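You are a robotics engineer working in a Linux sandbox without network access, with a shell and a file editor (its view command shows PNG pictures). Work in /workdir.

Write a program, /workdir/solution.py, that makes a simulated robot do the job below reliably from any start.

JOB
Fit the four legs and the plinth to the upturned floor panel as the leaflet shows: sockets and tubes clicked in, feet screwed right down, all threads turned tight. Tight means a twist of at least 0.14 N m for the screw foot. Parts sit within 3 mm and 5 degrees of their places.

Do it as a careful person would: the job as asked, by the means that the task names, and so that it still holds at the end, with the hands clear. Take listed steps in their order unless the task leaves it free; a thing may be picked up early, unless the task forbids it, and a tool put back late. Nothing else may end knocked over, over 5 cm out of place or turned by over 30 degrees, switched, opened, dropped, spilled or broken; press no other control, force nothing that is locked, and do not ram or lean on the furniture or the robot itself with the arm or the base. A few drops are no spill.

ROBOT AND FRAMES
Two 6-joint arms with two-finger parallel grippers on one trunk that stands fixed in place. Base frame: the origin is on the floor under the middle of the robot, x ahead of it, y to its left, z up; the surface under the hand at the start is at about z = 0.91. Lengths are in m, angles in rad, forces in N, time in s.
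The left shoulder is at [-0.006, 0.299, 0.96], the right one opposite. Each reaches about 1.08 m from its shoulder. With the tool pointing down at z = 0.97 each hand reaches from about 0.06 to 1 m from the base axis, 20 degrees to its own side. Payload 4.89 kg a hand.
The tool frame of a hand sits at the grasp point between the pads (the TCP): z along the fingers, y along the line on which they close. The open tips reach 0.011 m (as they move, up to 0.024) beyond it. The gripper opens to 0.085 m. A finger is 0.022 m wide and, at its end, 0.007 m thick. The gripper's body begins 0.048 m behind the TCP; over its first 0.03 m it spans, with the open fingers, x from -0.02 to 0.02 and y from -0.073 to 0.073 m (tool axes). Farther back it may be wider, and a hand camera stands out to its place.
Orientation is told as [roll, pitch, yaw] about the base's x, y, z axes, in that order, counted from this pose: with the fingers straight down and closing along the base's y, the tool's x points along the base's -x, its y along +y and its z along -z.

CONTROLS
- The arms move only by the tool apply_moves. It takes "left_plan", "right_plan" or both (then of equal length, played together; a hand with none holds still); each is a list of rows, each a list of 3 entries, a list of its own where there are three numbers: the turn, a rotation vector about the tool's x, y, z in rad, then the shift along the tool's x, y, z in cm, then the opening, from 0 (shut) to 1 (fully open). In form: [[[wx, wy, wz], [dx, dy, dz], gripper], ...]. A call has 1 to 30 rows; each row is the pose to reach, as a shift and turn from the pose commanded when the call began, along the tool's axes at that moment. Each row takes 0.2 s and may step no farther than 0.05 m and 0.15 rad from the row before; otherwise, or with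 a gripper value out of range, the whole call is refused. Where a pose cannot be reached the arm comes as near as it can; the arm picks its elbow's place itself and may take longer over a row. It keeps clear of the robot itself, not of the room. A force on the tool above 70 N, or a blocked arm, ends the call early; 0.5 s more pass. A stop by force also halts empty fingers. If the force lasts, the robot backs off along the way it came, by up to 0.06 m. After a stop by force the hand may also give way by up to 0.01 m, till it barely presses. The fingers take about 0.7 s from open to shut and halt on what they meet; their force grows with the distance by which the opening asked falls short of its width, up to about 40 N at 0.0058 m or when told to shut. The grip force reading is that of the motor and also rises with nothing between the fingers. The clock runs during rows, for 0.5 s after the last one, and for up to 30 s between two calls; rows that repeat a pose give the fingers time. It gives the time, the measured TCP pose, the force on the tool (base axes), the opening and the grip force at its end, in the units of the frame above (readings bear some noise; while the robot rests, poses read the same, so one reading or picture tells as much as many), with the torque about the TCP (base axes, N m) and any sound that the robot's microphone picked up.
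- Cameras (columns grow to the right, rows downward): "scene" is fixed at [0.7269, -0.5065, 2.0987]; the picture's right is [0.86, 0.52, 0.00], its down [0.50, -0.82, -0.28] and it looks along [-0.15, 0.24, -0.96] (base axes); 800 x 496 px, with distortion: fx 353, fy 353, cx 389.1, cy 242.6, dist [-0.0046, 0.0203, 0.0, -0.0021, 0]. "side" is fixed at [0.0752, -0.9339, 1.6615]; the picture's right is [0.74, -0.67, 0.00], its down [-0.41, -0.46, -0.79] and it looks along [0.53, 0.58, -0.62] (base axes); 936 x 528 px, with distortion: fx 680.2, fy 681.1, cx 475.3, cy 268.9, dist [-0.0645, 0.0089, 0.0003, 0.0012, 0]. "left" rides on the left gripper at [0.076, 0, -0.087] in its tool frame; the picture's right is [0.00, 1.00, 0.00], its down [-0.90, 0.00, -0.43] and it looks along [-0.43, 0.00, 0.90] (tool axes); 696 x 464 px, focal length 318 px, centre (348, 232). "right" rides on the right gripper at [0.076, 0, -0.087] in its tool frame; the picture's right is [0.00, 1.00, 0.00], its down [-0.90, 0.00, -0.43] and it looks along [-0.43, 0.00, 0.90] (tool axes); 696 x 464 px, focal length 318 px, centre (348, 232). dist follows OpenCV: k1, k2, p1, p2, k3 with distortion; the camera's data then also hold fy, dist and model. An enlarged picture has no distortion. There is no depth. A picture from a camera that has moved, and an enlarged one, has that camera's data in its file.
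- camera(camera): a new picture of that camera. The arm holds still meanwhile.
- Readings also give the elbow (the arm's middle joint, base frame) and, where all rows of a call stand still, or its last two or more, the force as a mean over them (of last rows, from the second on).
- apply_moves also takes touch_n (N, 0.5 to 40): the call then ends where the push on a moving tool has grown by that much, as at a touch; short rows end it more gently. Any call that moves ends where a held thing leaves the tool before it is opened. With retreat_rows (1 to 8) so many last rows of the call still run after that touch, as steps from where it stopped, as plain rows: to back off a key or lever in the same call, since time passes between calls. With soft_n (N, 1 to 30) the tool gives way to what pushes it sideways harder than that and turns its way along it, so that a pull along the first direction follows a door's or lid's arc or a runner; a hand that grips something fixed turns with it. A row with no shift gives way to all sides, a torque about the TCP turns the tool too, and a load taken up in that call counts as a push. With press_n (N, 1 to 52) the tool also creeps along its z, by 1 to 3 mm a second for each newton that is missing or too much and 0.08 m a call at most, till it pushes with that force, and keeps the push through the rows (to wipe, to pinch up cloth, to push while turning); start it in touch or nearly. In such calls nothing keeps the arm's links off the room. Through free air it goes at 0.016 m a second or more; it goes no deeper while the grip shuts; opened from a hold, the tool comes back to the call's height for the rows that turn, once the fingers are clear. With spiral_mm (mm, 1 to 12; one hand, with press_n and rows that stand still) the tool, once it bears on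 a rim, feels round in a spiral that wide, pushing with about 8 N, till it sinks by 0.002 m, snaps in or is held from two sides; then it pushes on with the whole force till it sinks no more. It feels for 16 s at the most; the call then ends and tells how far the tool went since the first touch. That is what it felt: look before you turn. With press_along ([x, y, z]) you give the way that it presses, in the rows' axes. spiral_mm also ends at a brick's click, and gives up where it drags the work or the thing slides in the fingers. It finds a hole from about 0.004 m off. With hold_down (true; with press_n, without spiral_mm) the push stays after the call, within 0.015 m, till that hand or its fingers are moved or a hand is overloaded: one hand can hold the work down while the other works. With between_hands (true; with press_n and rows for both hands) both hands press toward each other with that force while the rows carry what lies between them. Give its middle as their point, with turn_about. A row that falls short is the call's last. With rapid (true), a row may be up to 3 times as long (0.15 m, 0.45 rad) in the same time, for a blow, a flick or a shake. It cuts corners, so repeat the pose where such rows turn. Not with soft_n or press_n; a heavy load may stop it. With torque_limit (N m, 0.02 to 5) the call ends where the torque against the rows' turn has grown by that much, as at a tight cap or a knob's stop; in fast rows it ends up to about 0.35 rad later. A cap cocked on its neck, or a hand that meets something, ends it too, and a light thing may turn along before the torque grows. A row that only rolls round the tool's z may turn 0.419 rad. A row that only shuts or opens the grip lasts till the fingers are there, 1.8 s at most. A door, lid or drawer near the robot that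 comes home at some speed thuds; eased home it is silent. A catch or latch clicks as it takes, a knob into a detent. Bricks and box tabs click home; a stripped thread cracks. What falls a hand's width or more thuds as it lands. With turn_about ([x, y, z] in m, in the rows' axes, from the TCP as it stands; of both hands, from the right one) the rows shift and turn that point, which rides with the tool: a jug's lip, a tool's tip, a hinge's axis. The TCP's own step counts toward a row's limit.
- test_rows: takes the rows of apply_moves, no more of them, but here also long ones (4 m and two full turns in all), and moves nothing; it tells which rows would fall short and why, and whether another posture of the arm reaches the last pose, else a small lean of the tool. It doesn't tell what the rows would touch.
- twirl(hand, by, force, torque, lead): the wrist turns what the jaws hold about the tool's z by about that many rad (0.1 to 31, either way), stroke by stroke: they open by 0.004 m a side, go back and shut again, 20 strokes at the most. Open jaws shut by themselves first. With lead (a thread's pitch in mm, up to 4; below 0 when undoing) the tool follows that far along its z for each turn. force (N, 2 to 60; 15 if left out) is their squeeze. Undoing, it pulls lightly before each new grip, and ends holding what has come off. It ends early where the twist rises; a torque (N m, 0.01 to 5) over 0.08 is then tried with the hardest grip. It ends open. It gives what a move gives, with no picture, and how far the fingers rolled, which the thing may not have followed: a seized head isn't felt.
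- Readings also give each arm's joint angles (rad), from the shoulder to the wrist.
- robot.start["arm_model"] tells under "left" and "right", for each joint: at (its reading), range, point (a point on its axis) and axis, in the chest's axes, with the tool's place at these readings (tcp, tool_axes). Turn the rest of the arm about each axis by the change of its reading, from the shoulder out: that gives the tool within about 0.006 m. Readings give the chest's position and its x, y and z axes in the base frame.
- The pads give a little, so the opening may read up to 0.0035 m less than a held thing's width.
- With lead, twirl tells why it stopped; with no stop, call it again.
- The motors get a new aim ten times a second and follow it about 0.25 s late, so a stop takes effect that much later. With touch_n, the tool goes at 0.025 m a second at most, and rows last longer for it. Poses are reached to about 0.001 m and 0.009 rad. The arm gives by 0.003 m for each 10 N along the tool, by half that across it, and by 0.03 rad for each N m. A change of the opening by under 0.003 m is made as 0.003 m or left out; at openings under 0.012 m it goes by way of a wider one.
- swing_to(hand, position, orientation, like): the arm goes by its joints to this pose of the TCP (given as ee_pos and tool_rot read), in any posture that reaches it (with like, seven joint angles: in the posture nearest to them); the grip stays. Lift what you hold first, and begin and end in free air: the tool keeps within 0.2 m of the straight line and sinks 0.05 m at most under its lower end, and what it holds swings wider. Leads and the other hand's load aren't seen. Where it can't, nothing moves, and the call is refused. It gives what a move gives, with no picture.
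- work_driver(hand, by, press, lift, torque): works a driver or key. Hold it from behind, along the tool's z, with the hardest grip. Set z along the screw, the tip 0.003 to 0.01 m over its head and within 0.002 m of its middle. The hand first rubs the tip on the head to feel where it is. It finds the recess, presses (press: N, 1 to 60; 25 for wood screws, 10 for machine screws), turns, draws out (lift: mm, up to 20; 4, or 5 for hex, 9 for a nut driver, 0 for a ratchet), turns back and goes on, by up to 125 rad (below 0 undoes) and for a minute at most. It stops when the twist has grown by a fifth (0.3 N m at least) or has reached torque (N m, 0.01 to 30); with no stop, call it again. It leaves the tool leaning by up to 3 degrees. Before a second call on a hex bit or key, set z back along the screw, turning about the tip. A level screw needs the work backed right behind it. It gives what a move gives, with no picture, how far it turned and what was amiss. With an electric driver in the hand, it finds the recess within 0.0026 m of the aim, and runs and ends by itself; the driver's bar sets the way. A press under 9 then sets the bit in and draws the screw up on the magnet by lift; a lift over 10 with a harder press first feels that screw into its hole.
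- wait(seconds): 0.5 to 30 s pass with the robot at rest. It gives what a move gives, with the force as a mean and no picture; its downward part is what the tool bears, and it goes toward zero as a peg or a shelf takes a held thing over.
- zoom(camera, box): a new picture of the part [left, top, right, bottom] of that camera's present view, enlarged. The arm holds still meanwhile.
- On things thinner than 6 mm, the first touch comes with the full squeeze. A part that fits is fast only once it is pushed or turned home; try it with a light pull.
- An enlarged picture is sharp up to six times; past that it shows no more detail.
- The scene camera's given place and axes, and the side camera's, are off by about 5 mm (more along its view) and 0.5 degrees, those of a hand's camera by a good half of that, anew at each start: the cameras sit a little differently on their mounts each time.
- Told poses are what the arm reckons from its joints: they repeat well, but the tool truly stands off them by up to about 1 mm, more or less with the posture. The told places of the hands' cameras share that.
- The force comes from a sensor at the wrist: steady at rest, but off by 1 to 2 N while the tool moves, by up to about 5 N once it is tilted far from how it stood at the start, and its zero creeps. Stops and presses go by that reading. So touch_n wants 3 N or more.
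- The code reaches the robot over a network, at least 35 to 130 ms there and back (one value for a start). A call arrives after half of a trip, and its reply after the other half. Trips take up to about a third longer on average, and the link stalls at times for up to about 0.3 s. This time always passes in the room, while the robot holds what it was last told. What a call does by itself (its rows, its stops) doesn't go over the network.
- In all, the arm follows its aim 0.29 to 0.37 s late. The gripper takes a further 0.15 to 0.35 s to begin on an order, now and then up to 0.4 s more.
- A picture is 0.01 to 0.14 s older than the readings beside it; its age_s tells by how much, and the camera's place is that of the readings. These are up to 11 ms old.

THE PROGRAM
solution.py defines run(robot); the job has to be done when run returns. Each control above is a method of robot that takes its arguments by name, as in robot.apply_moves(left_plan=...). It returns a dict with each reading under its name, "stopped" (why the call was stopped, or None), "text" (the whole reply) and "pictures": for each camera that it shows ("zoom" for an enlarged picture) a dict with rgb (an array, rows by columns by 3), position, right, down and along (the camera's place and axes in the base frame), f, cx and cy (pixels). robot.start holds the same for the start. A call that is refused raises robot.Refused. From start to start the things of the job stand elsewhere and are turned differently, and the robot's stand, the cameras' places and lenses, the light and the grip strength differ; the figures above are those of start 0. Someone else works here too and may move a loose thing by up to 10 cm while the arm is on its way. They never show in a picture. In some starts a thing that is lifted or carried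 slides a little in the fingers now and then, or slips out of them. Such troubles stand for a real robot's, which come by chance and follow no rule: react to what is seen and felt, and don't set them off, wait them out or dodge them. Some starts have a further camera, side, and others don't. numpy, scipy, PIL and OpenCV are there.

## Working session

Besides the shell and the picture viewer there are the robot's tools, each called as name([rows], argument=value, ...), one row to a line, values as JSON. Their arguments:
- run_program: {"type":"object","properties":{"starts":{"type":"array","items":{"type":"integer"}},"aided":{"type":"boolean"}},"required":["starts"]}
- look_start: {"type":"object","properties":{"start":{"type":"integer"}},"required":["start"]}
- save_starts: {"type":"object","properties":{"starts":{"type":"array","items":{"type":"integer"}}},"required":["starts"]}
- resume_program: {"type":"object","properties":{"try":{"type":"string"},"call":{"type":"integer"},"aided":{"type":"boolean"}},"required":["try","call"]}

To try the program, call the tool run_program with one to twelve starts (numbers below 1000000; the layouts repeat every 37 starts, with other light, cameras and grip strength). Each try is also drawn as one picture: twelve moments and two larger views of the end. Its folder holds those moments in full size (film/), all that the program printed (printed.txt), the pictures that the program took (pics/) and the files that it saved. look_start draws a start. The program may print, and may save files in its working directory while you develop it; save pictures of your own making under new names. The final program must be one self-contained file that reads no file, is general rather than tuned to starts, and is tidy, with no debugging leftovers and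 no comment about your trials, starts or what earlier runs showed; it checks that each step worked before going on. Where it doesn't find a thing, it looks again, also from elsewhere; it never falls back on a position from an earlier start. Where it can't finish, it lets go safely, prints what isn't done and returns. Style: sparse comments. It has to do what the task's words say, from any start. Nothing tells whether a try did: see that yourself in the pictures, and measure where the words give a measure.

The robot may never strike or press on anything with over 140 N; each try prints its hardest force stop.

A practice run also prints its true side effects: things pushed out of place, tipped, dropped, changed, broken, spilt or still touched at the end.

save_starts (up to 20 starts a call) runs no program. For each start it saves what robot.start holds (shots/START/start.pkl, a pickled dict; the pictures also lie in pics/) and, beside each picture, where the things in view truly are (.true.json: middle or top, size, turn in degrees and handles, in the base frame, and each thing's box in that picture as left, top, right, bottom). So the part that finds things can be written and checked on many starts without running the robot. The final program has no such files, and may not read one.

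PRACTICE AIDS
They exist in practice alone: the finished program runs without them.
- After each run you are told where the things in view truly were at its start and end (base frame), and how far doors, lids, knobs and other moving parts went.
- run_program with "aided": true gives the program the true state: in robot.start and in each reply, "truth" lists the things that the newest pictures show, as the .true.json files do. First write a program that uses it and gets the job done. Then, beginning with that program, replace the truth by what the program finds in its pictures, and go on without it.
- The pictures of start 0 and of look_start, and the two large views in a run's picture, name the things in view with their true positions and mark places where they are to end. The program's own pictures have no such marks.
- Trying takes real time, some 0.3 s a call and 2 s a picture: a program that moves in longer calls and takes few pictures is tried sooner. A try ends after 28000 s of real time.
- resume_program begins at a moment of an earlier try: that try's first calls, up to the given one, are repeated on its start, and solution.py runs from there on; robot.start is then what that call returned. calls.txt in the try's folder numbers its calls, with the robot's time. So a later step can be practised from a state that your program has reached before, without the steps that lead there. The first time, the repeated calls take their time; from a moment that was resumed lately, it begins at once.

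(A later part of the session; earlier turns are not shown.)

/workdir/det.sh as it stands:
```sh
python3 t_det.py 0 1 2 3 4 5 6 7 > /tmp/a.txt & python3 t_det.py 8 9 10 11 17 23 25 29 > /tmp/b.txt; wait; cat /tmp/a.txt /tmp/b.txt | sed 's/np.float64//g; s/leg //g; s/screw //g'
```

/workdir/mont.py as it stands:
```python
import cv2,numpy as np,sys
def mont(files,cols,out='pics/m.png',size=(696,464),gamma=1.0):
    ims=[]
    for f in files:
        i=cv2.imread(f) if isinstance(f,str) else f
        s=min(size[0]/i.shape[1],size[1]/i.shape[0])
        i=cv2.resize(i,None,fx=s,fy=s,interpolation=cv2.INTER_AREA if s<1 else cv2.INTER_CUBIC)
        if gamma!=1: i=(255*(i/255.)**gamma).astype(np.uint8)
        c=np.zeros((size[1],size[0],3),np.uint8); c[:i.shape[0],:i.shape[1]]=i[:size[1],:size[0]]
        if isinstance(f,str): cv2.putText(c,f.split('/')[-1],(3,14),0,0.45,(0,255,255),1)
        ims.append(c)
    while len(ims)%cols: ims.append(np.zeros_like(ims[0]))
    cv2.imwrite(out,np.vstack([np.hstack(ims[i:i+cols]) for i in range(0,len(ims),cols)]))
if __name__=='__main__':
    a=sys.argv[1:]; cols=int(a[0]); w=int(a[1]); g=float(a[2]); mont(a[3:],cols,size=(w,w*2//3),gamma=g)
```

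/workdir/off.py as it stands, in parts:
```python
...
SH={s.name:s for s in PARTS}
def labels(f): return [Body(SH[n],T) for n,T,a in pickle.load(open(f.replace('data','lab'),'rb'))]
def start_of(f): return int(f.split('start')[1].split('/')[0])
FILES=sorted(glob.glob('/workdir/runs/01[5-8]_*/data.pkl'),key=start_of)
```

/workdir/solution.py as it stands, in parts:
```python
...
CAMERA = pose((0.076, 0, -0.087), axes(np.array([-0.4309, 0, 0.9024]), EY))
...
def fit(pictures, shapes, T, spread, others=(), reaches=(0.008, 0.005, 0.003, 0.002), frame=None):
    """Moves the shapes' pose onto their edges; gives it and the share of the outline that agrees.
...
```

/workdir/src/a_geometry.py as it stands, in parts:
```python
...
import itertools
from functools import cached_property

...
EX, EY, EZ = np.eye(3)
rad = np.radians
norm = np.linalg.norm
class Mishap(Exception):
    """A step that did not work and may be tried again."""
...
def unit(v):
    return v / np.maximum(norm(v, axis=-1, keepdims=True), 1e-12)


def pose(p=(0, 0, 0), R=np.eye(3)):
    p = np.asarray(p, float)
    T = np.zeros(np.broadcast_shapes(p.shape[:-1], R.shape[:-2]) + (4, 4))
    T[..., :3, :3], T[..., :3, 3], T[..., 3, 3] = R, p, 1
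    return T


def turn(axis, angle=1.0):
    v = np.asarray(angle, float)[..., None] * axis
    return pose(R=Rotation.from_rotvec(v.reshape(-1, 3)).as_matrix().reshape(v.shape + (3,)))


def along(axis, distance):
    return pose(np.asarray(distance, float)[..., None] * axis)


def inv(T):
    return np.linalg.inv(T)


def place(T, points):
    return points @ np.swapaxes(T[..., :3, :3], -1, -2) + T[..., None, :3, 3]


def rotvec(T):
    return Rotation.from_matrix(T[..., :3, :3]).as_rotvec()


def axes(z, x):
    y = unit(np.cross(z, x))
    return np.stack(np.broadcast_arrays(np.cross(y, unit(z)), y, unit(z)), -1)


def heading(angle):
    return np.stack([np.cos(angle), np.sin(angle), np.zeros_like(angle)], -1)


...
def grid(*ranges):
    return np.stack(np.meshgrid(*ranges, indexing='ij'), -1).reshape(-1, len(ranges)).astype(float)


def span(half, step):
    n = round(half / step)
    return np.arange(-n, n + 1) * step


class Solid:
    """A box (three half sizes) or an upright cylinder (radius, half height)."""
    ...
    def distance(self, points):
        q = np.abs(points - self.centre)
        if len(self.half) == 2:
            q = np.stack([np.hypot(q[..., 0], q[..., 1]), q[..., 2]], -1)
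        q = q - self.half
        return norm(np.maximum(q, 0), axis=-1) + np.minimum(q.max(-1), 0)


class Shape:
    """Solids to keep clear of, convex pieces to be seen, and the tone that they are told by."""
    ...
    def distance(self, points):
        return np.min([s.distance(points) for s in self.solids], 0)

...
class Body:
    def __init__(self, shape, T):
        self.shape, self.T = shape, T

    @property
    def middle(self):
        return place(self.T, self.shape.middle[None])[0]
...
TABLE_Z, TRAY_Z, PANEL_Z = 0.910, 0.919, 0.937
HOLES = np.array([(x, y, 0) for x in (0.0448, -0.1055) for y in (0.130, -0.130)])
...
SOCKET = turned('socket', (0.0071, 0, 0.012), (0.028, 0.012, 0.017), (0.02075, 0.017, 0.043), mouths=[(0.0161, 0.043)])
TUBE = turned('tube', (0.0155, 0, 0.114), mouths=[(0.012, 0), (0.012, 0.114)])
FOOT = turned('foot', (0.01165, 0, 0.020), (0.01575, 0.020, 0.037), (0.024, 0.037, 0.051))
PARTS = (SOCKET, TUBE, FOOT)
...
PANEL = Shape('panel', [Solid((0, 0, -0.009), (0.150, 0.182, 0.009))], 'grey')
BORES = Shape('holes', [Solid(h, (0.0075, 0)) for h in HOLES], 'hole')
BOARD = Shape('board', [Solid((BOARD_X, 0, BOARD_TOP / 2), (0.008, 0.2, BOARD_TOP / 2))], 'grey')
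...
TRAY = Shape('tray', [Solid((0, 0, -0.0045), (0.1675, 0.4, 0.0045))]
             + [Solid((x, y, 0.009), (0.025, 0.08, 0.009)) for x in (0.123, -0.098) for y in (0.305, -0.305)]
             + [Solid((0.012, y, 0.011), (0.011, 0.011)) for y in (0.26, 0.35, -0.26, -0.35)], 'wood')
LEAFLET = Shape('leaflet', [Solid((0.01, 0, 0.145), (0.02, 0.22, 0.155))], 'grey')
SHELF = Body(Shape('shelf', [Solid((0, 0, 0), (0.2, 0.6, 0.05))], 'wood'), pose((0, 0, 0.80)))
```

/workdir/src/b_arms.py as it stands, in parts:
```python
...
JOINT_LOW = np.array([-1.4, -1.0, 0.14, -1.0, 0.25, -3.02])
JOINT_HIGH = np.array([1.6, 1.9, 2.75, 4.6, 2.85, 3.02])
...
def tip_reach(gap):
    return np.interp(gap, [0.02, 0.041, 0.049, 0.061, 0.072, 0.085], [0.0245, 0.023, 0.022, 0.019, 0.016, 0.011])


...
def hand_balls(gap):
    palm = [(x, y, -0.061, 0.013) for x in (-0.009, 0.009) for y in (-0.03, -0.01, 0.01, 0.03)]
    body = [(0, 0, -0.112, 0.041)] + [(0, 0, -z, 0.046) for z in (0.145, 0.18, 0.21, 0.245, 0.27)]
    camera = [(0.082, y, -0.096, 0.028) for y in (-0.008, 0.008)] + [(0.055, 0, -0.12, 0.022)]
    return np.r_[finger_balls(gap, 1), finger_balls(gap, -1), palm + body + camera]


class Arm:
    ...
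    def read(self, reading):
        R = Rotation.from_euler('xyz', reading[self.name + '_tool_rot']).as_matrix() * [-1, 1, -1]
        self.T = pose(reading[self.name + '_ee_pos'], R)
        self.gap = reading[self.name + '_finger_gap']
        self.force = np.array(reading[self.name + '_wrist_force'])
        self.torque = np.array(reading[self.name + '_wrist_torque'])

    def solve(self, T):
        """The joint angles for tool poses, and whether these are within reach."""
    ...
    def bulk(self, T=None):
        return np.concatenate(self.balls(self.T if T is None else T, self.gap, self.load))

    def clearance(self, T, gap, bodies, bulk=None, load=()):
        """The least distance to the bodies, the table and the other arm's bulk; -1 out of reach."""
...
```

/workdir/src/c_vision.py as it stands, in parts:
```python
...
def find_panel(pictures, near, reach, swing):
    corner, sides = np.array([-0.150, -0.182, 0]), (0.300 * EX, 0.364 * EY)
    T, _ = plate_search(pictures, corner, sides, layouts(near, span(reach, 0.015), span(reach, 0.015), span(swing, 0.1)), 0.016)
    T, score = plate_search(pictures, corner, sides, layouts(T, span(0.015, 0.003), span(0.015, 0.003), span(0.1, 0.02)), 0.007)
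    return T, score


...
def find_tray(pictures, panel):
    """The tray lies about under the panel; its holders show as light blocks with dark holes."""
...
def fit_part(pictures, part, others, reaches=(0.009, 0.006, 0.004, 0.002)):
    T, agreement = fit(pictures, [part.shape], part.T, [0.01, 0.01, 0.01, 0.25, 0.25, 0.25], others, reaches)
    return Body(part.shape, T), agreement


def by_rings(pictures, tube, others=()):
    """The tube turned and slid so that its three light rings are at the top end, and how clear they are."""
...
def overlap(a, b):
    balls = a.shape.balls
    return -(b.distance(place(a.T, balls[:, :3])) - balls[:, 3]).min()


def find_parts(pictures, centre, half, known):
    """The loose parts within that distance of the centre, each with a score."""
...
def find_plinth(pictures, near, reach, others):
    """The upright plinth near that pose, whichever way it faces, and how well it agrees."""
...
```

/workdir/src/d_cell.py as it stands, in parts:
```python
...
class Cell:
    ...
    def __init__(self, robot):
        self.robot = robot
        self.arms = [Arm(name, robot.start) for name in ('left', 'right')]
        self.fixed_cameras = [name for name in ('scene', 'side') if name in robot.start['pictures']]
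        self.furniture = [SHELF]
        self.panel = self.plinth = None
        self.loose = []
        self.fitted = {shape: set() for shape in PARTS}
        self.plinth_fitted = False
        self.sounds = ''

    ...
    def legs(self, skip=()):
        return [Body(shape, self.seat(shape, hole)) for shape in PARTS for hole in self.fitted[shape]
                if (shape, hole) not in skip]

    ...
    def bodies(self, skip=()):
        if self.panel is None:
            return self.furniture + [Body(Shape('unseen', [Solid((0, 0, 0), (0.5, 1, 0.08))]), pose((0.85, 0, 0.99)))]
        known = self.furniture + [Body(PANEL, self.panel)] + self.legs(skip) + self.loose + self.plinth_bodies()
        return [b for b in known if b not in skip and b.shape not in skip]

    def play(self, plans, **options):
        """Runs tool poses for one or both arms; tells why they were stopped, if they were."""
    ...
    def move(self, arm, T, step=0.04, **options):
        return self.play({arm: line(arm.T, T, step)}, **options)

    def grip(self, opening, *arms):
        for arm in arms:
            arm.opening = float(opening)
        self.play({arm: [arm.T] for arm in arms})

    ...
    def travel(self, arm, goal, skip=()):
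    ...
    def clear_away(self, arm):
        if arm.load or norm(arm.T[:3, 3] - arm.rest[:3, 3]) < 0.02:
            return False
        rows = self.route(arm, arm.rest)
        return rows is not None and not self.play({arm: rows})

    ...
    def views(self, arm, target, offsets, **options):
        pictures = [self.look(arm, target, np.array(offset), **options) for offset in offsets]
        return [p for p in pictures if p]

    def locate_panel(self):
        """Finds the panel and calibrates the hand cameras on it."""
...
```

View /workdir/start0/pics/000_scene.png

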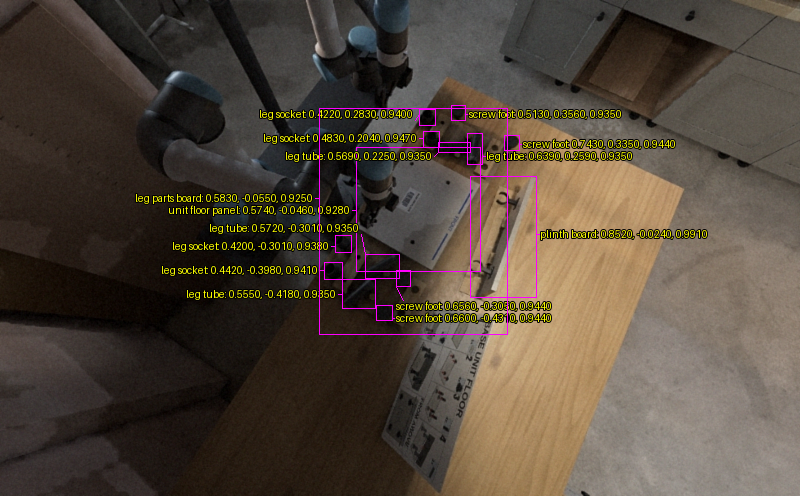

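```bash
cd /workdir && cat > src/e_survey.py <<'EOF'

# ---------------------------------------------------------------- keeping track of things

class Surveyor(Cell):
    """Finds the things of the job and follows them when they move."""

    def arm_for(self, point):
        return self.arms[int(point[1] < 0)]

    def scenery(self, *skip):
        """All known bodies as they hide things in a picture, with what the hands hold."""
        held = [Body(b.shape, arm.T @ b.T) for arm in self.arms for b in arm.load if b not in skip]
        return self.bodies(skip + (SHELF,)) + held

    def ground_views(self, centre):
        arm = self.arm_for(centre)
        self.clear_away(self.other(arm))
        offsets = [(-0.17, 0, 0.33), (0, 0.15 * arm.side, 0.33), (0.12, 0, 0.33), (0, -0.17 * arm.side, 0.33)]
        return self.views(arm, centre * [1, 1, 0] + PANEL_Z * EZ, offsets, across=EX)

    def plinth_views(self, arm, centre):
        self.clear_away(self.other(arm))
        return self.views(arm, centre, [(-0.28, 0.1 * arm.side, 0.28), (-0.05, 0.22 * arm.side, 0.3)])

    def take_stock(self):
        panel_views = self.locate_panel()
        middle, sides, plinth_views = self.panel[:3, 3], [], []
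        self.furniture.append(UNSEEN)
        for arm in self.arms[::-1]:
            sides.append(self.ground_views(middle + 0.35 * arm.side * EY))
            plinth_views += self.plinth_views(arm, middle + [0.27, 0.04, 0.05])
        self.furniture[-1] = Body(TRAY, find_tray(sides[0] + sides[1], self.panel))
        near = pose(middle * [1, 1, 0] + [0.3, 0, TRAY_Z])
        plinth, agreement = find_plinth(plinth_views + panel_views[0:8:4], near, 0.22, self.scenery())
        self.plinth = plinth if agreement > 0.2 else None
        for arm, pictures in zip(self.arms[::-1], sides):
            self.list_parts(pictures, middle + 0.38 * arm.side * EY)

    def list_parts(self, pictures, centre, half=(0.28, 0.21)):
        self.loose = [b for b in self.loose if (np.abs(b.middle - centre)[:2] > half).any()]
        for score, part in find_parts(pictures, centre, half, self.scenery()) if len(pictures) > 1 else ():
            if score > 0.7:
                part.score = score
                self.loose.append(part)
        ranked = sorted(self.loose, key=lambda b: -b.score)
        self.loose = [b for shape in PARTS for b in [b for b in ranked if b.shape is shape][:self.lacking(shape)]]

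    def lacking(self, shape):
        return len(HOLES) - len(self.fitted[shape]) - sum(b.shape is shape for arm in self.arms for b in arm.load)

    def search(self, shape):
        """Looks for a part of that shape where one was last, then all over the table."""
        places = [(0, 0.36), (0, -0.36), (0, 0), (0.3, 0.36), (0.3, -0.36), (0.3, 0), (0, -0.7)]
        for centre in self.last_seen + [self.panel[:3, 3] + [x, y, 0] for x, y in places]:
            self.list_parts(self.ground_views(centre), centre)
            if any(b.shape is shape for b in self.loose):
                self.last_seen = []
                return
        raise Mishap(f'no {shape.name} was found')

    def forget(self, part, why):
        self.loose.remove(part)
        self.last_seen = [part.middle]
        return Mishap(f'a {part.shape.name} {why}')

    def inspect(self, arm, part):
        """Measures a loose part from nearby."""
        pictures = self.views(arm, part.middle, [(-0.1, 0, 0.18), (0, -0.11 * arm.side, 0.18)])
        others = self.scenery(part)
        seen, agreement = fit_part(pictures, part, others)
        if part.shape is TUBE:
            ringed, clear = by_rings(pictures, seen, others)
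            if clear > 0.03:
                seen, agreement = fit_part(pictures, ringed, others, (0.003, 0.002, 0.002))
        log('inspect', part.shape.name, agreement, 1e3 * (seen.middle - part.middle), body=seen)
        if agreement < 0.45:
            raise self.forget(part, 'is no longer where it was')
        part.T = seen.T

    def follow_panel(self, pictures, hole=None):
        """Fits the panel anew, and then to what stands at that hole; tells how well that agrees."""
        others = self.scenery(PANEL, TRAY)
        panel, agreement = fit(pictures, [PANEL, BORES], self.panel, (0.006, 0.006, 0, 0, 0, 0.02), others)
        log('panel', agreement, 1e3 * (panel - self.panel)[:2, 3])
        if agreement > 0.3:
            self.panel = panel
        if hole is None:
            return agreement
        stack = [shape for shape in PARTS if hole in self.fitted[shape]]
        shape, T = (stack[-1], self.seat(stack[-1], hole)) if stack else (BORE, self.panel @ pose(HOLES[hole]))
        others = self.scenery(PANEL, TRAY, *[(s, hole) for s in stack])
        seen, agreement = fit(pictures, [shape], T, (0.004, 0.004, 0, 0, 0, 0), others, (0.005, 0.003, 0.002, 0.0015))
        log('target', agreement, 1e3 * (seen - T)[:2, 3])
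        if agreement > 0.3:
            self.panel = pose((seen - T)[:3, 3]) @ self.panel
        return agreement

    def refind_panel(self):
        middle = self.panel[:3, 3]
        arm = next((a for a in (self.arm_for(middle), *self.arms) if not a.load), self.arms[0])
        pictures = self.views(arm, middle, [(-0.15, 0, 0.42), (0, 0.12 * arm.side, 0.40)], across=EY)
        panel, score = find_panel(pictures, self.panel, 0.12, 0.6)
        if score < 0.3:
            raise Mishap('the panel is not where it was')
        self.panel = panel
        self.follow_panel(pictures)
EOF
cat > src/f_parts.py <<'EOF'

# ---------------------------------------------------------------- sockets, tubes and feet

TOP = pose(R=axes(-EZ, EX))
SPINS = turn(EZ, np.arange(24) * np.pi / 12)
GIVE = np.array([0.00015, 0.00015, 0.0003])
WIDTH = {SOCKET: 0.0415, TUBE: 0.031, FOOT: 0.048}
GRIP_ZONE = {SOCKET: (0.018, 0.043), TUBE: (0.045, 0.114), FOOT: (0.037, 0.051)}
ENTRY = {SOCKET: 0.0105, TUBE: 0.0265, FOOT: 0.0205}
THREAD = 0.0093
LYING_TILT = {SOCKET: rad(100), TUBE: rad(90), FOOT: rad(78)}


@cache
def grips(shape):
    """Tool poses in the part's frame that hold it well, and what speaks against each."""
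    (low, high), tip = GRIP_ZONE[shape], tip_reach(WIDTH[shape])
    g = grid(rad(np.arange(-180, 180, 15)), np.arange(low - 0.024, high + 0.024, 0.008 if shape is TUBE else 0.003), span(0.016, 0.004))
    G = along(EZ, g[:, 1]) @ along(EX, g[:, 2]) @ turn(EY, g[:, 0]) @ TOP
    axis = place(inv(G), np.linspace(low, high, 60)[:, None] * EZ)
    held = (np.abs(axis[..., 0]) < 0.0095) & (np.abs(tip - 0.0185 - axis[..., 2]) < 0.0165)
    contact = held.mean(1) * (high - low)
    x, z = ((axis[..., i] * held).sum(1) / held.sum(1).clip(1) for i in (0, 2))
    balls = hand_balls(WIDTH[shape] + 0.004)
    room = (shape.distance(place(G, balls[:, :3])) - balls[:, 3]).min(1)
    good = (contact > 0.009) & (np.abs(x) < 0.004) & (room > 0.0015)
    cost = 60 * (0.022 - contact).clip(0) + 80 * np.abs(x) + 90 * (z - tip + 0.013).clip(0) + 0.5 * np.abs(g[:, 0])
    return G[good], cost[good]


def strain(arm, T):
    """How near the joints come to their ends."""
    q = arm.solve(T)[0]
    return (1 - np.minimum(q - JOINT_LOW, JOINT_HIGH - q) / 0.4).clip(0).sum(-1)


class Fitter(Surveyor):
    """Picks up parts and sets them in."""

    def room(self, arm, T, gap, skip=(), load=()):
        other = self.other(arm)
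        return arm.clearance(T, gap, self.bodies(skip), other.bulk(None if other.load else other.rest), load)

    def placing(self, arm, held, targets):
        """The best of the target poses for a held part, and its cost."""
        T = targets @ inv(held.T)
        gap = WIDTH[held.shape]
        room = self.room(arm, T, gap + 0.016)
        good = room > 0.003
        for way, load in ((T[good] @ along(EZ, -0.05), ()), (along(EZ, 0.06) @ T[good], [held])):
            room[good] = np.minimum(room[good], self.room(arm, way, gap + 0.016, load=load) + 0.004 * (len(load) == 0))
        cost = np.where(room > 0.003, strain(arm, T) + 60 * (0.015 - room).clip(0) + 0.15 * np.abs(arm.solve(T)[0][:, 4:] - [np.pi / 2, 0]).sum(1), np.inf)
        return targets[cost.argmin()], cost.min()

    def plan_pick(self, arm, part, targets):
        """The best tool pose to take the part by so that it can be set at a target, and its cost."""
        G, cost = grips(part.shape)
        gap = WIDTH[part.shape]
        hanging = (targets[None] @ G[:, None])[..., 2, 2].min(1) < 0.1
        T = part.T @ SPINS @ G[:, None]
        cost = cost[:, None] + 0.6 * np.arccos(-T[..., 2, 2].clip(-1, 1)) + 1.5 * np.abs(T[..., 2, 1]) + strain(arm, T)
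        index, spin = np.nonzero(hanging[:, None] & (T[..., 2, 2] < -0.35) & arm.solve(T)[1])
        order = np.argsort(cost[index, spin])
        best, placings = (None, np.inf), {}
        for batch in np.array_split(order, 1 + len(order) // 250):
            i, k = index[batch], spin[batch]
            if not len(batch) or cost[i[0], k[0]] > best[1] - 0.2:
                break
            room = self.room(arm, T[i, k], gap + 0.018, [part])
            for shift, opening in ((0, 0), (0.02, 0.018), (0.05, 0.018)):
                good = room > 0.001
                room[good] = np.minimum(room[good], self.room(arm, T[i, k][good] @ along(EZ, -shift), gap + opening, [part]) - 0.04 * shift)
            total = np.where((room > 0.001) & arm.solve(along(EZ, 0.05) @ T[i, k])[1], cost[i, k] + 250 * (0.006 - room).clip(0), np.inf)
            for j in np.argsort(total):
                if total[j] > best[1] - 0.2 or total[j] == np.inf:
                    break
                if i[j] not in placings:
                    placings[i[j]] = self.placing(arm, Body(part.shape, inv(G[i[j]])), targets)[1]
                if total[j] + placings[i[j]] < best[1]:
                    best = T[i[j], k[j]], total[j] + placings[i[j]]
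        return best

    def seats(self, shape, hole):
        return self.seat(shape, hole) @ SPINS

    def resting_places(self, shape):
        """Poses of the part lying on the middle of the panel."""
        g = grid([-0.03], [0, 0.05, -0.05], np.arange(12) * np.pi / 6, [-1, 1])
        T = turn(EZ, g[:, 2]) @ turn(EY, g[:, 3] * LYING_TILT[shape]) @ pose(-shape.middle)
        T = self.panel @ pose(np.c_[g[:, :2], -place(T, shape.corners)[..., 2].min(1)]) @ T
        return T[[all(overlap(Body(shape, t), b) < -0.015 for b in self.loose + self.legs()) for t in T]]

    def choose(self, shape):
        """The next part, its arm and its hole; no hole where it has to be laid down first."""
        parts = [b for b in self.loose if b.shape is shape]
        holes = [h for h in range(len(HOLES)) if h not in self.fitted[shape]]
        for direct, own in itertools.product((True, False), repeat=2):
            options = []
            for part in parts:
                arm = self.arm_for(part.middle) if own else self.other(self.arm_for(part.middle))
                ranked = sorted(holes, key=lambda h: -self.seat(shape, h)[:2, 3] @ [0.5, arm.side])
                for rank, hole in enumerate(ranked if direct else [None]):
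                    cost = self.plan_pick(arm, part, self.targets(shape, hole))[1]
                    if cost < np.inf:
                        options.append((cost + rank + part.failures, part, arm, hole))
                        break
            if options:
                return min(options, key=lambda option: option[0])[1:]
        self.loose = [b for b in self.loose if b not in parts]
        raise Mishap(f'no {shape.name} can be gripped')

    def targets(self, shape, hole):
        return self.resting_places(shape) if hole is None else self.seats(shape, hole)

    def pick(self, arm, part, hole):
        shape = part.shape
        self.clear_away(self.other(arm))
        self.inspect(arm, part)
        part.failures += 1
        T, cost = self.plan_pick(arm, part, self.targets(shape, hole))
        if T is None:
            raise Mishap(f'a {shape.name} cannot be gripped as it lies')
        log('plan', cost, np.degrees(np.arccos(-T[2, 2])), np.degrees(np.arccos(-T[:3, 2] @ part.T[:3, 2])))
        arm.opening = WIDTH[shape] + 0.018
        self.travel(arm, T @ along(EZ, -0.05))
        seen, agreement = fit_part([self.picture(arm)], part, self.scenery(part), (0.004, 0.003, 0.002))
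        log('before', agreement, 1e3 * (seen.middle - part.middle))
        if agreement < 0.35 or norm(seen.middle - part.middle) > 0.006:
            raise self.forget(part, 'was moved')
        stopped = self.move(arm, T, 0.01, touch_n=6)
        if stopped and norm((T - arm.T)[:3, 3]) > 0.004:
            raise self.forget(part, 'could not be reached')
        if stopped:
            self.move(arm, along(EZ, 0.002) @ arm.T)
        self.grip(0, arm)
        log('gripped', 1e3 * arm.gap, stopped=stopped)
        if abs(arm.gap - WIDTH[shape]) > 0.004:
            raise self.forget(part, 'was not gripped')
        self.loose.remove(part)
        arm.load = [Body(shape, inv(T) @ part.T)]
        self.move(arm, along(EZ, 0.05) @ arm.T, 0.02)
        self.check_load(arm)

    def check_load(self, arm):
        if arm.load and abs(arm.gap - WIDTH[arm.load[0].shape]) > 0.004:
            name, arm.load = arm.load[0].shape.name, []
            self.last_seen = [arm.T[:3, 3]]
            raise Mishap(f'a {name} slipped from the fingers')

    def measure_load(self, arm, picture):
        """Finds how the part sits between the pads, where it can only slide and swivel."""
        held = arm.load[0]
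        others, spread = self.scenery(held, PANEL, TRAY), (0.005, 0.0007, 0.005, 0.005, 0.15, 0.005)
        fits = [fit([picture], [held.shape], arm.T @ turn(EY, swivel) @ held.T, spread, others, (0.006, 0.004, 0.003, 0.002, 0.0012), arm.T)
                for swivel in (0, 0.12, -0.12, 0.3, -0.3)]
        T, agreement = max(fits, key=lambda f: f[1])
        change = inv(arm.T) @ T @ inv(held.T)
        log('in hand', agreement, 1e3 * change[:3, 3], np.degrees(rotvec(change)), body=Body(held.shape, T))
        if agreement > 0.3:
            held.T = inv(arm.T) @ T
        return agreement

    def sighting(self, arm, T, target):
        """A pose above T from which the hand's camera sees the target past what the hand holds."""
        g = grid(span(0.16, 0.02), [0.025, 0.045, 0.07])
        poses = pose(g[:, :1] * unit(np.cross(T[:3, 1], EZ)) + g[:, 1:] * EZ) @ T
        ring = place(inv(poses), target + 0.022 * heading(np.arange(12) * np.pi / 6))
        view = place(inv(CAMERA), ring)
        rays = ring + np.linspace(0, 0.85, 30)[:, None, None, None] * (CAMERA[:3, 3] - ring)
        hand = Solid((0, 0, -0.05), (0.013, 0.05, 0.075))
        seen = (np.abs(view[..., 1]) < 0.65 * view[..., 2]) & (np.minimum(arm.load[0].distance(rays), hand.distance(rays)).min(0) > 0.002)
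        cost = 1 - seen.mean(1) + 3 * (np.abs(g[:, 0]) + g[:, 1]) + 10 * (self.room(arm, poses, arm.gap, load=arm.load) < 0.008)
        return poses[cost.argmin()]

    def line_up(self, arm, hole):
        """Brings the held part over its hole by sight; gives the pose in which it is seated."""
        held = arm.load[0]
        above = along(EZ, ENTRY[held.shape])
        for _ in range(3):
            seat, cost = self.placing(arm, held, self.seats(held.shape, hole))
            if cost == np.inf:
                raise Mishap(f'the {held.shape.name} cannot be set in as it is held')
            spin = inv(self.seat(held.shape, hole)) @ seat
            self.travel(arm, self.sighting(arm, above @ seat @ inv(held.T), (above @ seat)[:3, 3]))
            self.check_load(arm)
            before, picture = held.T, self.picture(arm)
            in_hand = self.measure_load(arm, picture)
            if self.follow_panel([picture], hole) < 0.3:
                self.refind_panel()
            elif in_hand > 0.3 and norm(rotvec(inv(before) @ held.T)) < 0.15:
                break
        seat = self.seat(held.shape, hole) @ spin
        self.travel(arm, along(EZ, 0.008) @ above @ seat @ inv(held.T))
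        return seat

    def insert(self, arm, hole):
        """Lowers the held part into its hole until it stands there."""
        held = arm.load[0]
        entry = ENTRY[held.shape]
        for _ in range(4):
            seat = self.line_up(arm, hole)
            goal = along(EZ, THREAD * (held.shape is FOOT) - 0.003) @ seat @ inv(held.T)
            free = arm.force
            stopped = self.move(arm, goal, 0.002, touch_n=4)
            self.check_load(arm)
            height = (arm.T @ held.T - seat)[2, 3]
            log('lowered', 1e3 * height, arm.force - free, stopped=stopped)
            if height > entry - 0.005:
                self.play({arm: [arm.T] * 3}, press_n=10, spiral_mm=5, press_along=(-arm.T[2, :3]).tolist())
                self.check_load(arm)
                height = (arm.T @ held.T - seat)[2, 3]
                log('spiral', 1e3 * (arm.T @ held.T - seat)[:3, 3], arm.force - free)
            if height < entry - 0.005:
                self.panel = pose((arm.T @ held.T - seat)[:3, 3] * [1, 1, 0]) @ self.panel
                return free
            self.move(arm, along(EZ, 0.02) @ arm.T)
        raise Mishap(f'the {held.shape.name} does not go into its hole')

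    def bear(self, arm, force, free, extra=0.0):
        """Moves by the arm's give so that it presses down with that force; free is the reading in free air."""
        R = arm.T[:3, :3]
        change = -(force - (arm.force - free)[2]) * EZ
        self.move(arm, pose(R @ (GIVE * (R.T @ change)) - extra * EZ) @ arm.T, 0.003)

    def click(self, arm, free, forces):
        """Presses down harder and harder until a snap is heard, and lets up."""
        self.sounds = ''
        for force in forces:
            self.bear(arm, force, free, 0.001)
            log('press', force, arm.force - free, 1e3 * arm.T[2, 3], sounds=self.sounds)
            if 'snap' in self.sounds:
                break
        self.bear(arm, 1, free)
        return 'snap' in self.sounds

    def let_go(self, arm):
        arm.load = []
        self.grip(arm.gap + 0.016, arm)
        self.move(arm, arm.T @ along(EZ, -0.05), 0.025)

    def press_home(self, shape, hole):
        """Presses a part that stands in its hole down by its rim, with the fingertips."""
        gap = WIDTH[shape] - 0.010
        arm = self.arm_for(self.seat(shape, hole)[:3, 3])
        self.clear_away(self.other(arm))
        self.follow_panel(self.views(arm, self.seat(shape, hole)[:3, 3], [(-0.12, 0, 0.26)]), hole)
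        tilts = rad(np.array([0, 10, -10, 20, -20]))
        T = self.seats(shape, hole) @ along(EZ, shape.height) @ (turn(EY, tilts) @ TOP @ along(EZ, -tip_reach(gap)))[:, None]
        hover = along(EZ, 0.012) @ T
        cost = np.where(np.minimum(self.room(arm, hover, gap), self.room(arm, T, gap, [(shape, hole)])) > 0.003,
                        strain(arm, hover) + 3 * np.abs(tilts)[:, None] + 0.1 * np.abs(arm.solve(T)[0][..., 5]), np.inf)
        if cost.min() == np.inf:
            return False
        best = np.unravel_index(cost.argmin(), cost.shape)
        arm.opening = gap
        self.travel(arm, hover[best])
        free = arm.force
        self.move(arm, along(EZ, -0.004) @ T[best], 0.003, touch_n=5)
        clicked = self.click(arm, free, (40, 58))
        low = (arm.T - T[best])[2, 3] < 0.0015 + 0.011 * abs(np.sin(tilts[best[0]]))
        log('pressed home', 1e3 * (arm.T - T[best])[2, 3])
        self.move(arm, along(EZ, 0.04) @ arm.T)
        return clicked or low

    def lay_down(self, arm):
        held = arm.load[0]
        place_, cost = self.placing(arm, held, self.resting_places(held.shape))
        if cost == np.inf:
            raise Mishap(f'there is no place to lay the {held.shape.name} down')
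        self.travel(arm, along(EZ, 0.03) @ place_ @ inv(held.T))
        self.check_load(arm)
        self.move(arm, along(EZ, -0.004) @ place_ @ inv(held.T), 0.003, touch_n=3)
        self.let_go(arm)
        self.list_parts(self.ground_views(self.panel[:3, 3]), self.panel[:3, 3], (0.18, 0.2))

    def fit_next(self, shape):
        """Takes a part of that shape to a free hole; tells which, if it went into one."""
        if not any(b.shape is shape for b in self.loose):
            self.search(shape)
        part, arm, hole = self.choose(shape)
        self.pick(arm, part, hole)
        if hole is None:
            return self.lay_down(arm)
        free = self.insert(arm, hole)
        clicked = shape is FOOT or self.click(arm, free, (25, 40, 48))
        self.let_go(arm)
        self.fitted[shape].add(hole)
        if shape is not FOOT and (clicked or self.press_home(shape, hole)):
            self.secured.add((shape, hole))
EOF
python3 - <<'EOF'
import re
p='/workdir/src/a_geometry.py'; s=open(p).read()
s=s.replace("from functools import cached_property","from functools import cache, cached_property")
s=s.replace("""        self.shape, self.T = shape, T

    @property""","""        self.shape, self.T = shape, T
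        self.score = self.failures = 0

    @property""")
s=s.replace("BORES = Shape(","BORE = Shape('hole', [Solid((0, 0, 0), (0.0075, 0))], 'hole')\nBORES = Shape(")
s=s.replace("pose((0, 0, 0.80)))\n","pose((0, 0, 0.80)))\nUNSEEN = Body(Shape('unseen', [Solid((0, 0, 0), (0.5, 1, 0.08))]), pose((0.85, 0, 0.99)))\n")
open(p,'w').write(s)
p='/workdir/src/d_cell.py'; s=open(p).read()
s=s.replace("[Body(Shape('unseen', [Solid((0, 0, 0), (0.5, 1, 0.08))]), pose((0.85, 0, 0.99)))]","[UNSEEN]")
s=s.replace("        self.loose = []\n","        self.loose, self.last_seen = [], []\n")
s=s.replace("        self.plinth_fitted = False\n","        self.secured = set()\n        self.plinth_fitted = False\n")
open(p,'w').write(s)
EOF
cat t_pl.py | head -30
cat > t_plan.py <<'EOF'
from off import *
import sys
def log(*a,**k): pass
class Rb:
    start={'pictures':{}}
for n,y in (('left',.56),('right',-.56)):
    Rb.start.update({n+'_tool_rot':[0,0,0],n+'_ee_pos':[.36,y,1.26],n+'_finger_gap':.085,n+'_wrist_force':[0,0,0],n+'_wrist_torque':[0,0,0]})
def cell(f):
    d=load(f); c=Fitter(Rb); c.panel=d['panel']; P=d['pics']
    c.furniture+=[Body(LEAFLET,d['leaflet']),Body(TRAY,find_tray([p for p in P if p.tag.startswith('side')],c.panel))]
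    pv=[p for p in P if p.tag=='panel' and p.arm]
    c.plinth=find_plinth([p for p in P if p.tag=='plinth']+pv[0:8:4],pose(c.panel[:3,3]*[1,1,0]+[.3,0,TRAY_Z]),.22,c.scenery())[0]
    c.loose=labels(f); return c
if __name__=='__main__':
  print([len(grips(s)[0]) for s in PARTS])
  for f in FILES[int(sys.argv[1])::2]:
    c=cell(f); out=[]; t=time.time()
    pickle.dump(dict(panel=c.panel,leaflet=c.furniture[1].T,tray=c.furniture[2].T,plinth=c.plinth,loose=[(b.shape.name,b.T) for b in c.loose]),open(f'pics/cell{start_of(f)}.pkl','wb'))
    for shape in PARTS:
        if shape is FOOT: c.plinth_fitted=True
        for _ in range(4):
            try: part,arm,hole=c.choose(shape)
            except Mishap as m: out.append(str(m)); c.fitted[shape]={0,1,2,3}; break
            T,cost=c.plan_pick(arm,part,c.targets(shape,hole))
            G=inv(part.T)@T
            out.append('%s%s%s %.1f t%d b%d'%(shape.name[0],arm.name[0],hole,cost,np.degrees(np.arccos(-T[2,2])),np.degrees(np.arccos(-G[2,2].clip(-1,1)))*np.sign(-G[2,0]+1e-6)))
            c.loose.remove(part); c.fitted[shape].add(hole if hole is not None else min({0,1,2,3}-c.fitted[shape]))
    print(start_of(f),'%.0fs'%(time.time()-t),' | '.join(out),flush=True)
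EOF
export OMP_NUM_THREADS=1 OPENBLAS_NUM_THREADS=1; (timeout 550 python3 t_plan.py 0 > /tmp/p0 2>&1 &  timeout 550 python3 t_plan.py 1 > /tmp/p1 2>&1; wait); cat /tmp/p0 /tmp/p1
```

```text
from off import *
ims=[]
for f in FILES:
    d=load(f); t0=time.time()
    pics=[p for p in d['pics'] if p.arm and (p.tag=='plinth' or p.tag=='panel')]
    pl=[t for t in d['truth'] if t['name']=='plinth board'][0]; PT=pose(pl['centre'][:2]+[pl['centre'][2]-.0725])@turn(EZ,rad(pl['yaw']+90))@along(EX,-.0285)
    pics=[p for p in d['pics'] if p.tag=='plinth']+[p for p in d['pics'] if p.tag=='panel' and p.arm][1::4]
    T,a,c=find_plinth(pics,pose(d['panel'][:3,3]*[1,1,0]+[.3,0,TRAY_Z]),.22,[Body(PANEL,d['panel'])]+labels(f))
    e=inv(PT)@T; print(start_of(f),(e[:3,3]*1e3).round(1),np.degrees(rotvec(e)).round(1),round(a,2),np.round(c,2),'%.1fs'%(time.time()-t0))
    if start_of(f) in (0,3,7,11):
        for p in pics[:4]: ims.append(draw(p,[Body(s,T) for s in PLINTH]))
mont(ims,4,size=(500,333))
[300, 845, 509]
0 13s sl0 0.2 t0 b0 | sl2 0.2 t0 b0 | sr1 1.0 t11 b15 | sr3 1.1 t3 b-45 | tl0 1.8 t3 b-89 | tr1 1.8 t60 b30 | tr3 2.8 t17 b75 | tl2 3.9 t4 b-89 | fr1 0.5 t0 b0 | fr3 0.5 t0 b0 | fl0 0.5 t0 b0 | fl2 0.5 t0 b0
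2 9s sr1 0.2 t0 b0 | sl0 0.6 t25 b0 | sl2 0.6 t28 b0 | sr3 0.6 t28 b0 | tl0 0.0 t0 b0 | tr1 2.0 t15 b75 | tr3 2.2 t6 b-89 | tl2 3.1 t17 b75 | fl0 0.5 t0 b0 | fr1 0.5 t0 b0 | fl2 0.8 t14 b15 | fr3 1.3 t11 b59
4 24s sr1 0.2 t0 b0 | sr3 0.2 t0 b0 | sl0 0.8 t47 b0 | sl2 1.1 t3 b-45 | tr1 0.0 t0 b0 | tr3 1.0 t30 b-59 | no tube can be gripped | fl0 0.5 t0 b0 | fr1 0.5 t0 b0 | fr3 0.5 t0 b0 | fl2 0.5 t0 b0
6 9s sr1 0.2 t0 b0 | sl0 0.2 t0 b0 | sl2 0.5 t26 b0 | sr3 0.6 t26 b0 | tl0 0.0 t0 b0 | tl2 2.2 t16 b-75 | tr1 2.4 t68 b29 | tr3 1.8 t4 b-89 | fr1 0.5 t0 b0 | fr3 0.5 t0 b0 | fl0 0.5 t2 b0 | fl2 1.3 t12 b59
8 15s sr1 0.2 t0 b0 | sl0 0.2 t0 b0 | sr3 1.1 t20 b-15 | sl2 1.1 t2 b-45 | tl0 1.1 t30 b-59 | tl2 1.7 t4 b-89 | tr1 1.9 t4 b-89 | no tube can be gripped | fr1 0.5 t0 b0 | fl0 0.5 t1 b0 | fr3 1.2 t11 b59 | fl2 1.4 t12 b59
10 8s sl0 0.2 t0 b0 | sl2 0.2 t0 b0 | sr1 0.2 t0 b0 | sr3 0.5 t26 b0 | tl0 1.5 t31 b59 | tl2 1.9 t4 b-89 | tr1 2.3 t16 b75 | tr3 2.4 t30 b-59 | fr1 0.5 t0 b0 | fr3 0.5 t0 b0 | fl0 0.8 t14 b15 | fl2 1.4 t6 b75
17 14s sr1 0.2 t0 b0 | sr3 0.2 t0 b0 | sl0 0.8 t46 b0 | sl2 0.8 t47 b0 | tl0 0.0 t0 b0 | tr1 0.0 t0 b0 | tl2 1.9 t6 b-89 | no tube can be gripped | fr1 0.5 t0 b0 | fl0 0.5 t1 b0 | fr3 0.5 t3 b0 | fl2 2.5 t9 b-89
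25 11s sr1 0.2 t0 b0 | sr3 0.6 t26 b0 | sl0 0.6 t25 b0 | sl2 1.6 t45 b-59 | tr1 0.0 t0 b0 | tr3 1.8 t6 b-89 | tl0 1.9 t22 b59 | tl2 3.4 t6 b-89 | fl0 0.5 t0 b0 | fl2 0.5 t0 b0 | fr1 0.5 t0 b0 | fr3 1.4 t6 b75
[300, 845, 509]
1 22s sl0 0.2 t0 b0 | sl2 0.2 t0 b0 | sr1 0.5 t26 b0 | sr3 0.8 t26 b0 | tl0 1.9 t4 b-89 | tl2 2.3 t16 b75 | no tube can be gripped | fr1 0.5 t0 b0 | fl0 0.5 t0 b0 | fr3 1.3 t9 b75 | fl2 1.4 t8 b75
3 18s sr1 0.2 t0 b0 | sr3 0.2 t0 b0 | sl0 1.0 t34 b0 | sl2 1.2 t4 b-45 | tl0 2.1 t16 b75 | tr1 2.1 t8 b-89 | tl2 2.1 t15 b-75 | no tube can be gripped | fl0 0.5 t0 b0 | fr1 0.5 t0 b0 | fl2 0.5 t0 b0 | fr3 0.5 t2 b0
5 8s sr1 0.2 t0 b0 | sl0 0.2 t0 b0 | sl2 0.2 t0 b0 | sr3 0.6 t26 b0 | tr1 1.7 t4 b-89 | tr3 1.7 t4 b-89 | tl0 2.3 t15 b-75 | tl2 2.8 t3 b-90 | fr1 0.5 t0 b0 | fr3 0.5 t0 b0 | fl0 0.5 t0 b0 | fl2 0.5 t0 b0
7 25s sr1 0.2 t0 b0 | sl0 0.2 t0 b0 | sl2 0.8 t26 b0 | sr3 1.1 t3 b-45 | tr1 0.0 t0 b0 | tr3 1.8 t4 b-89 | tlNone 4.1 t31 b-119 | tl2 2.4 t4 b-89 | fl0 0.5 t0 b0 | fl2 0.5 t0 b0 | fr1 0.5 t1 b0 | fr3 1.6 t12 b59
9 9s sr1 0.2 t0 b0 | sl0 0.2 t0 b0 | sl2 0.2 t0 b0 | sr3 0.2 t0 b0 | tr1 0.0 t0 b0 | tr3 1.6 t6 b-75 | tl0 2.4 t30 b59 | tl2 2.3 t10 b-89 | fr1 0.5 t0 b0 | fl0 0.5 t0 b0 | fl2 0.5 t0 b0 | fr3 0.5 t0 b0
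11 11s sl0 0.2 t0 b0 | sr1 0.2 t0 b0 | sr3 0.6 t25 b0 | sl2 0.9 t11 b15 | tl0 1.8 t15 b75 | tl2 1.8 t15 b75 | tr1 2.6 t30 b59 | trNone 3.6 t15 b105 | fl0 0.8 t14 b15 | fr1 0.8 t14 b15 | fr3 0.6 t0 b0 | no foot can be gripped
23 10s sr1 0.2 t0 b0 | sr3 0.2 t0 b0 | sl0 0.6 t26 b0 | sl2 0.8 t47 b0 | tr1 1.7 t24 b-59 | tr3 2.1 t16 b-75 | tl0 2.9 t45 b45 | tl2 1.9 t15 b-75 | fr1 0.5 t0 b0 | fr3 0.5 t1 b0 | fl0 3.2 t21 b75 | no foot can be gripped
29 8s sl2 0.2 t0 b0 | sl3 0.2 t0 b0 | sr0 0.2 t0 b0 | sr1 0.2 t0 b0 | tr0 0.0 t0 b0 | tl2 1.8 t22 b59 | tl3 1.6 t4 b-89 | tr1 2.1 t15 b75 | fl2 0.5 t0 b0 | fr0 0.6 t0 b0 | fr1 0.6 t1 b0 | fl3 1.4 t12 b-59
```

```bash
cd /workdir && cat > t_plan2.py <<'EOF'
from t_plan import *
import off
def cell2(s):
    d=pickle.load(open(f'pics/cell{s}.pkl','rb')); c=Fitter(Rb); c.panel=d['panel']; c.plinth=d['plinth']
    c.furniture+=[Body(LEAFLET,d['leaflet']),Body(TRAY,d['tray'])]; c.loose=[Body(SH[n],T) for n,T in d['loose']]; return c
def top(c,mark,size=500,half=.14):
    im=np.full((size,size,3),255,np.uint8); m=mark.middle
    for b in c.bodies():
        if b.shape.name=='shelf': continue
        for pc in b.shape.pieces:
            P=place(b.T,pc); uv=(np.c_[-(P[:,1]-m[1]),-(P[:,0]-m[0])]/half+1)*size/2
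            cv2.polylines(im,[cv2.convexHull(uv.astype(np.int32))],True,(0,0,255) if b is mark else (0,0,0) if b.shape.tone=='dark' else (200,150,0),1)
    e=place(mark.T,np.array([[0,0,mark.shape.height]]))[0]; cv2.circle(im,tuple(((np.array([-(e[1]-m[1]),-(e[0]-m[0])])/half+1)*size/2).astype(int).tolist()),5,(0,0,255),-1)
    return im
if __name__=='__main__':
  ims=[]
  for s in (1,3,4,8,17,7,11,23):
    c=cell2(s)
    for shape in PARTS:
        if shape is FOOT: c.plinth_fitted=True
        for _ in range(4):
            keep=list(c.loose)
            try: part,arm,hole=c.choose(shape)
            except Mishap as m: c.loose=keep; part=[b for b in keep if b.shape is shape][0]; hole=None
            if hole is None:
                arm=c.arm_for(part.middle); G,cost=grips(shape); T=part.T@SPINS@G[:,None]; ok=(T[...,2,2]<-.35)
                r=np.full(ok.shape,-1.); r[ok]=np.minimum(c.room(arm,T[ok],WIDTH[shape]+.018,[part]),c.room(arm,T[ok],WIDTH[shape],[part]))
                r2=np.full(ok.shape,-1.); r2[ok]=np.minimum(c.room(arm,T[ok],WIDTH[shape]+.008,[part]),c.room(arm,T[ok],WIDTH[shape],[part]))
                beta=np.round(np.degrees(np.arctan2(-G[:,0,2],-G[:,2,2])))
                print(s,shape.name,part.middle.round(3),part.T[:3,2].round(2),{int(b):(round(1e3*r[beta==b].max(),1),round(1e3*r2[beta==b].max(),1)) for b in np.unique(beta) if r[beta==b].max()>-.01})
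                ims.append(top(c,part))
            c.loose.remove(part); c.fitted[shape].add(hole if hole is not None else min({0,1,2,3}-c.fitted[shape]))
  mont(ims,4,size=(400,400))
EOF
OMP_NUM_THREADS=1 python3 t_plan2.py 2>&1 | sed 's/np.float64//g'
```

```text
1 tube [ 0.623 -0.285  0.935] [ 0.33 -0.95 -0.  ] {-150: ((-2.2), (0.0)), -135: ((-1.9), (2.7)), -120: ((-0.7), (3.2)), -105: ((-1.1), (2.9)), -90: ((0.5), (3.2)), -75: ((-1.1), (3.2)), -60: ((-1.3), (3.1)), -45: ((-2.0), (2.7)), 30: ((-5.0), (-3.9)), 45: ((-2.0), (2.7)), 60: ((-1.3), (3.1)), 75: ((-1.1), (3.2)), 90: ((0.5), (3.2)), 105: ((-1.1), (2.9)), 120: ((-0.7), (3.2)), 135: ((-2.3), (-1.8))}
1 tube [ 0.693 -0.328  0.935] [ 0.34 -0.94 -0.  ] {-150: ((-6.7), (-5.9)), -135: ((0.2), (2.4)), -120: ((-0.5), (3.9)), -105: ((1.5), (3.4)), -90: ((0.4), (3.6)), -75: ((0.9), (2.9)), -60: ((0.0), (3.5)), -45: ((-0.3), (2.4)), 30: ((-2.0), (1.5)), 45: ((-0.3), (2.4)), 60: ((0.0), (3.5)), 75: ((0.9), (2.9)), 90: ((0.4), (3.6)), 105: ((1.5), (3.4)), 120: ((-0.5), (3.9)), 135: ((-1.9), (0.8))}
3 tube [ 0.704 -0.302  0.935] [-0.06  1.    0.  ] {-150: ((-9.7), (-9.7)), -135: ((-3.9), (0.8)), -120: ((-1.7), (1.4)), -105: ((-1.0), (1.2)), -90: ((0.5), (0.6)), -75: ((-1.0), (-0.9)), -60: ((-5.3), (-2.8)), 45: ((-6.5), (-5.2)), 60: ((-1.7), (-0.7)), 75: ((-1.0), (2.3)), 90: ((0.8), (1.7)), 105: ((-1.0), (1.2)), 120: ((-1.7), (-0.9)), 135: ((-4.7), (-1.2))}
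4 tube [0.637 0.227 0.935] [-0.37  0.93  0.  ] {-150: ((-8.9), (-6.0)), -135: ((-5.4), (-3.2)), -120: ((-4.3), (-2.6)), -105: ((-5.5), (-3.0)), -90: ((-3.7), (-0.9)), -75: ((-0.8), (-0.1)), -60: ((-1.5), (-0.2)), -45: ((-4.8), (-2.7)), 30: ((-6.1), (-3.5)), 45: ((-4.8), (-2.7)), 60: ((-1.5), (-0.2)), 75: ((-0.8), (-0.1)), 90: ((-3.7), (-0.9)), 105: ((-5.5), (-3.0)), 120: ((-4.3), (-2.6))}
4 tube [0.658 0.301 0.935] [ 0.11 -0.99 -0.  ] {-150: ((-5.5), (-1.8)), -135: ((-4.3), (-1.4)), -120: ((-1.8), (-1.0)), -105: ((-1.6), (-0.9)), -90: ((-0.0), (0.6)), -75: ((-1.6), (-0.9)), -60: ((-1.8), (-1.0)), -45: ((-4.3), (-3.3)), 45: ((-4.3), (-3.3)), 60: ((-1.8), (-1.0)), 75: ((-1.6), (-0.9)), 90: ((-0.0), (0.6)), 105: ((-1.6), (-0.9)), 120: ((-1.8), (-1.0)), 135: ((-4.3), (-1.4))}
8 tube [ 0.596 -0.201  0.935] [-1.    0.02 -0.  ] {-150: ((-9.6), (-8.9)), -135: ((-4.8), (-4.8)), -120: ((-2.6), (-2.6)), -105: ((-2.6), (-2.6)), -90: ((-1.2), (-1.2)), -75: ((-2.6), (-2.6)), -60: ((-2.6), (-2.6)), -45: ((-5.7), (-4.8)), 30: ((-9.2), (-8.1)), 45: ((-5.7), (-4.8)), 60: ((-2.6), (-2.6)), 75: ((-5.9), (-7.2)), 90: ((-5.7), (-4.5)), 105: ((-6.1), (-5.8)), 120: ((-9.0), (-8.9)), 135: ((-9.7), (-9.2))}
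17 tube [ 0.795 -0.38   0.935] [0.03 1.   0.  ] {-150: ((-2.4), (1.3)), -135: ((-1.1), (2.3)), -120: ((-0.9), (4.0)), -105: ((-0.4), (4.2)), -90: ((0.8), (3.8)), -75: ((-0.8), (3.6)), -60: ((-1.4), (3.5)), -45: ((-9.1), (-9.1)), 30: ((-6.4), (-6.1)), 45: ((-1.9), (0.2)), 60: ((-1.4), (3.5)), 75: ((-0.8), (3.6)), 90: ((0.8), (3.8)), 105: ((-0.4), (4.2)), 120: ((-0.9), (4.0)), 135: ((-1.1), (2.3))}
7 tube [0.631 0.262 0.935] [ 0.45 -0.89 -0.  ] {-150: ((-1.5), (-1.1)), -135: ((-0.3), (-0.1)), -120: ((2.4), (2.3)), -105: ((0.3), (2.4)), -90: ((-0.3), (2.1)), -75: ((-2.4), (-0.1)), -60: ((-4.8), (-3.2)), -45: ((-8.9), (-7.6)), 45: ((-1.3), (-0.1)), 60: ((-0.1), (1.8)), 75: ((-2.4), (-0.1)), 90: ((-0.3), (2.1)), 105: ((0.3), (2.4)), 120: ((2.4), (2.3)), 135: ((-1.3), (-0.7))}
11 tube [ 0.795 -0.279  0.935] [0.87 0.5  0.  ] {-150: ((-3.1), (-3.1)), -135: ((-0.1), (1.4)), -120: ((0.8), (2.5)), -105: ((1.1), (1.8)), -90: ((0.4), (1.3)), -75: ((-1.1), (2.1)), -60: ((-6.4), (-6.4)), 60: ((-6.4), (-6.4)), 75: ((-1.1), (2.1)), 90: ((0.4), (1.5)), 105: ((1.1), (2.1)), 120: ((0.8), (2.5)), 135: ((-8.5), (-8.5))}
11 foot [1.031 0.228 0.936] [-0. -0. -1.] {-150: ((-0.5), (-0.5)), -135: ((-2.1), (-2.1)), 120: ((-2.4), (-2.4)), 135: ((-2.1), (-2.1)), 150: ((-0.5), (-0.5))}
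23 foot [0.86  0.327 0.935] [ 0. -0. -1.] {-180: ((0.5), (0.5)), -165: ((-1.2), (-1.2)), -150: ((-1.3), (-1.3)), -135: ((-3.0), (-3.0)), 120: ((-3.2), (-3.2)), 135: ((-3.0), (-3.0)), 150: ((-1.3), (-1.3)), 165: ((-1.2), (-1.2))}
```

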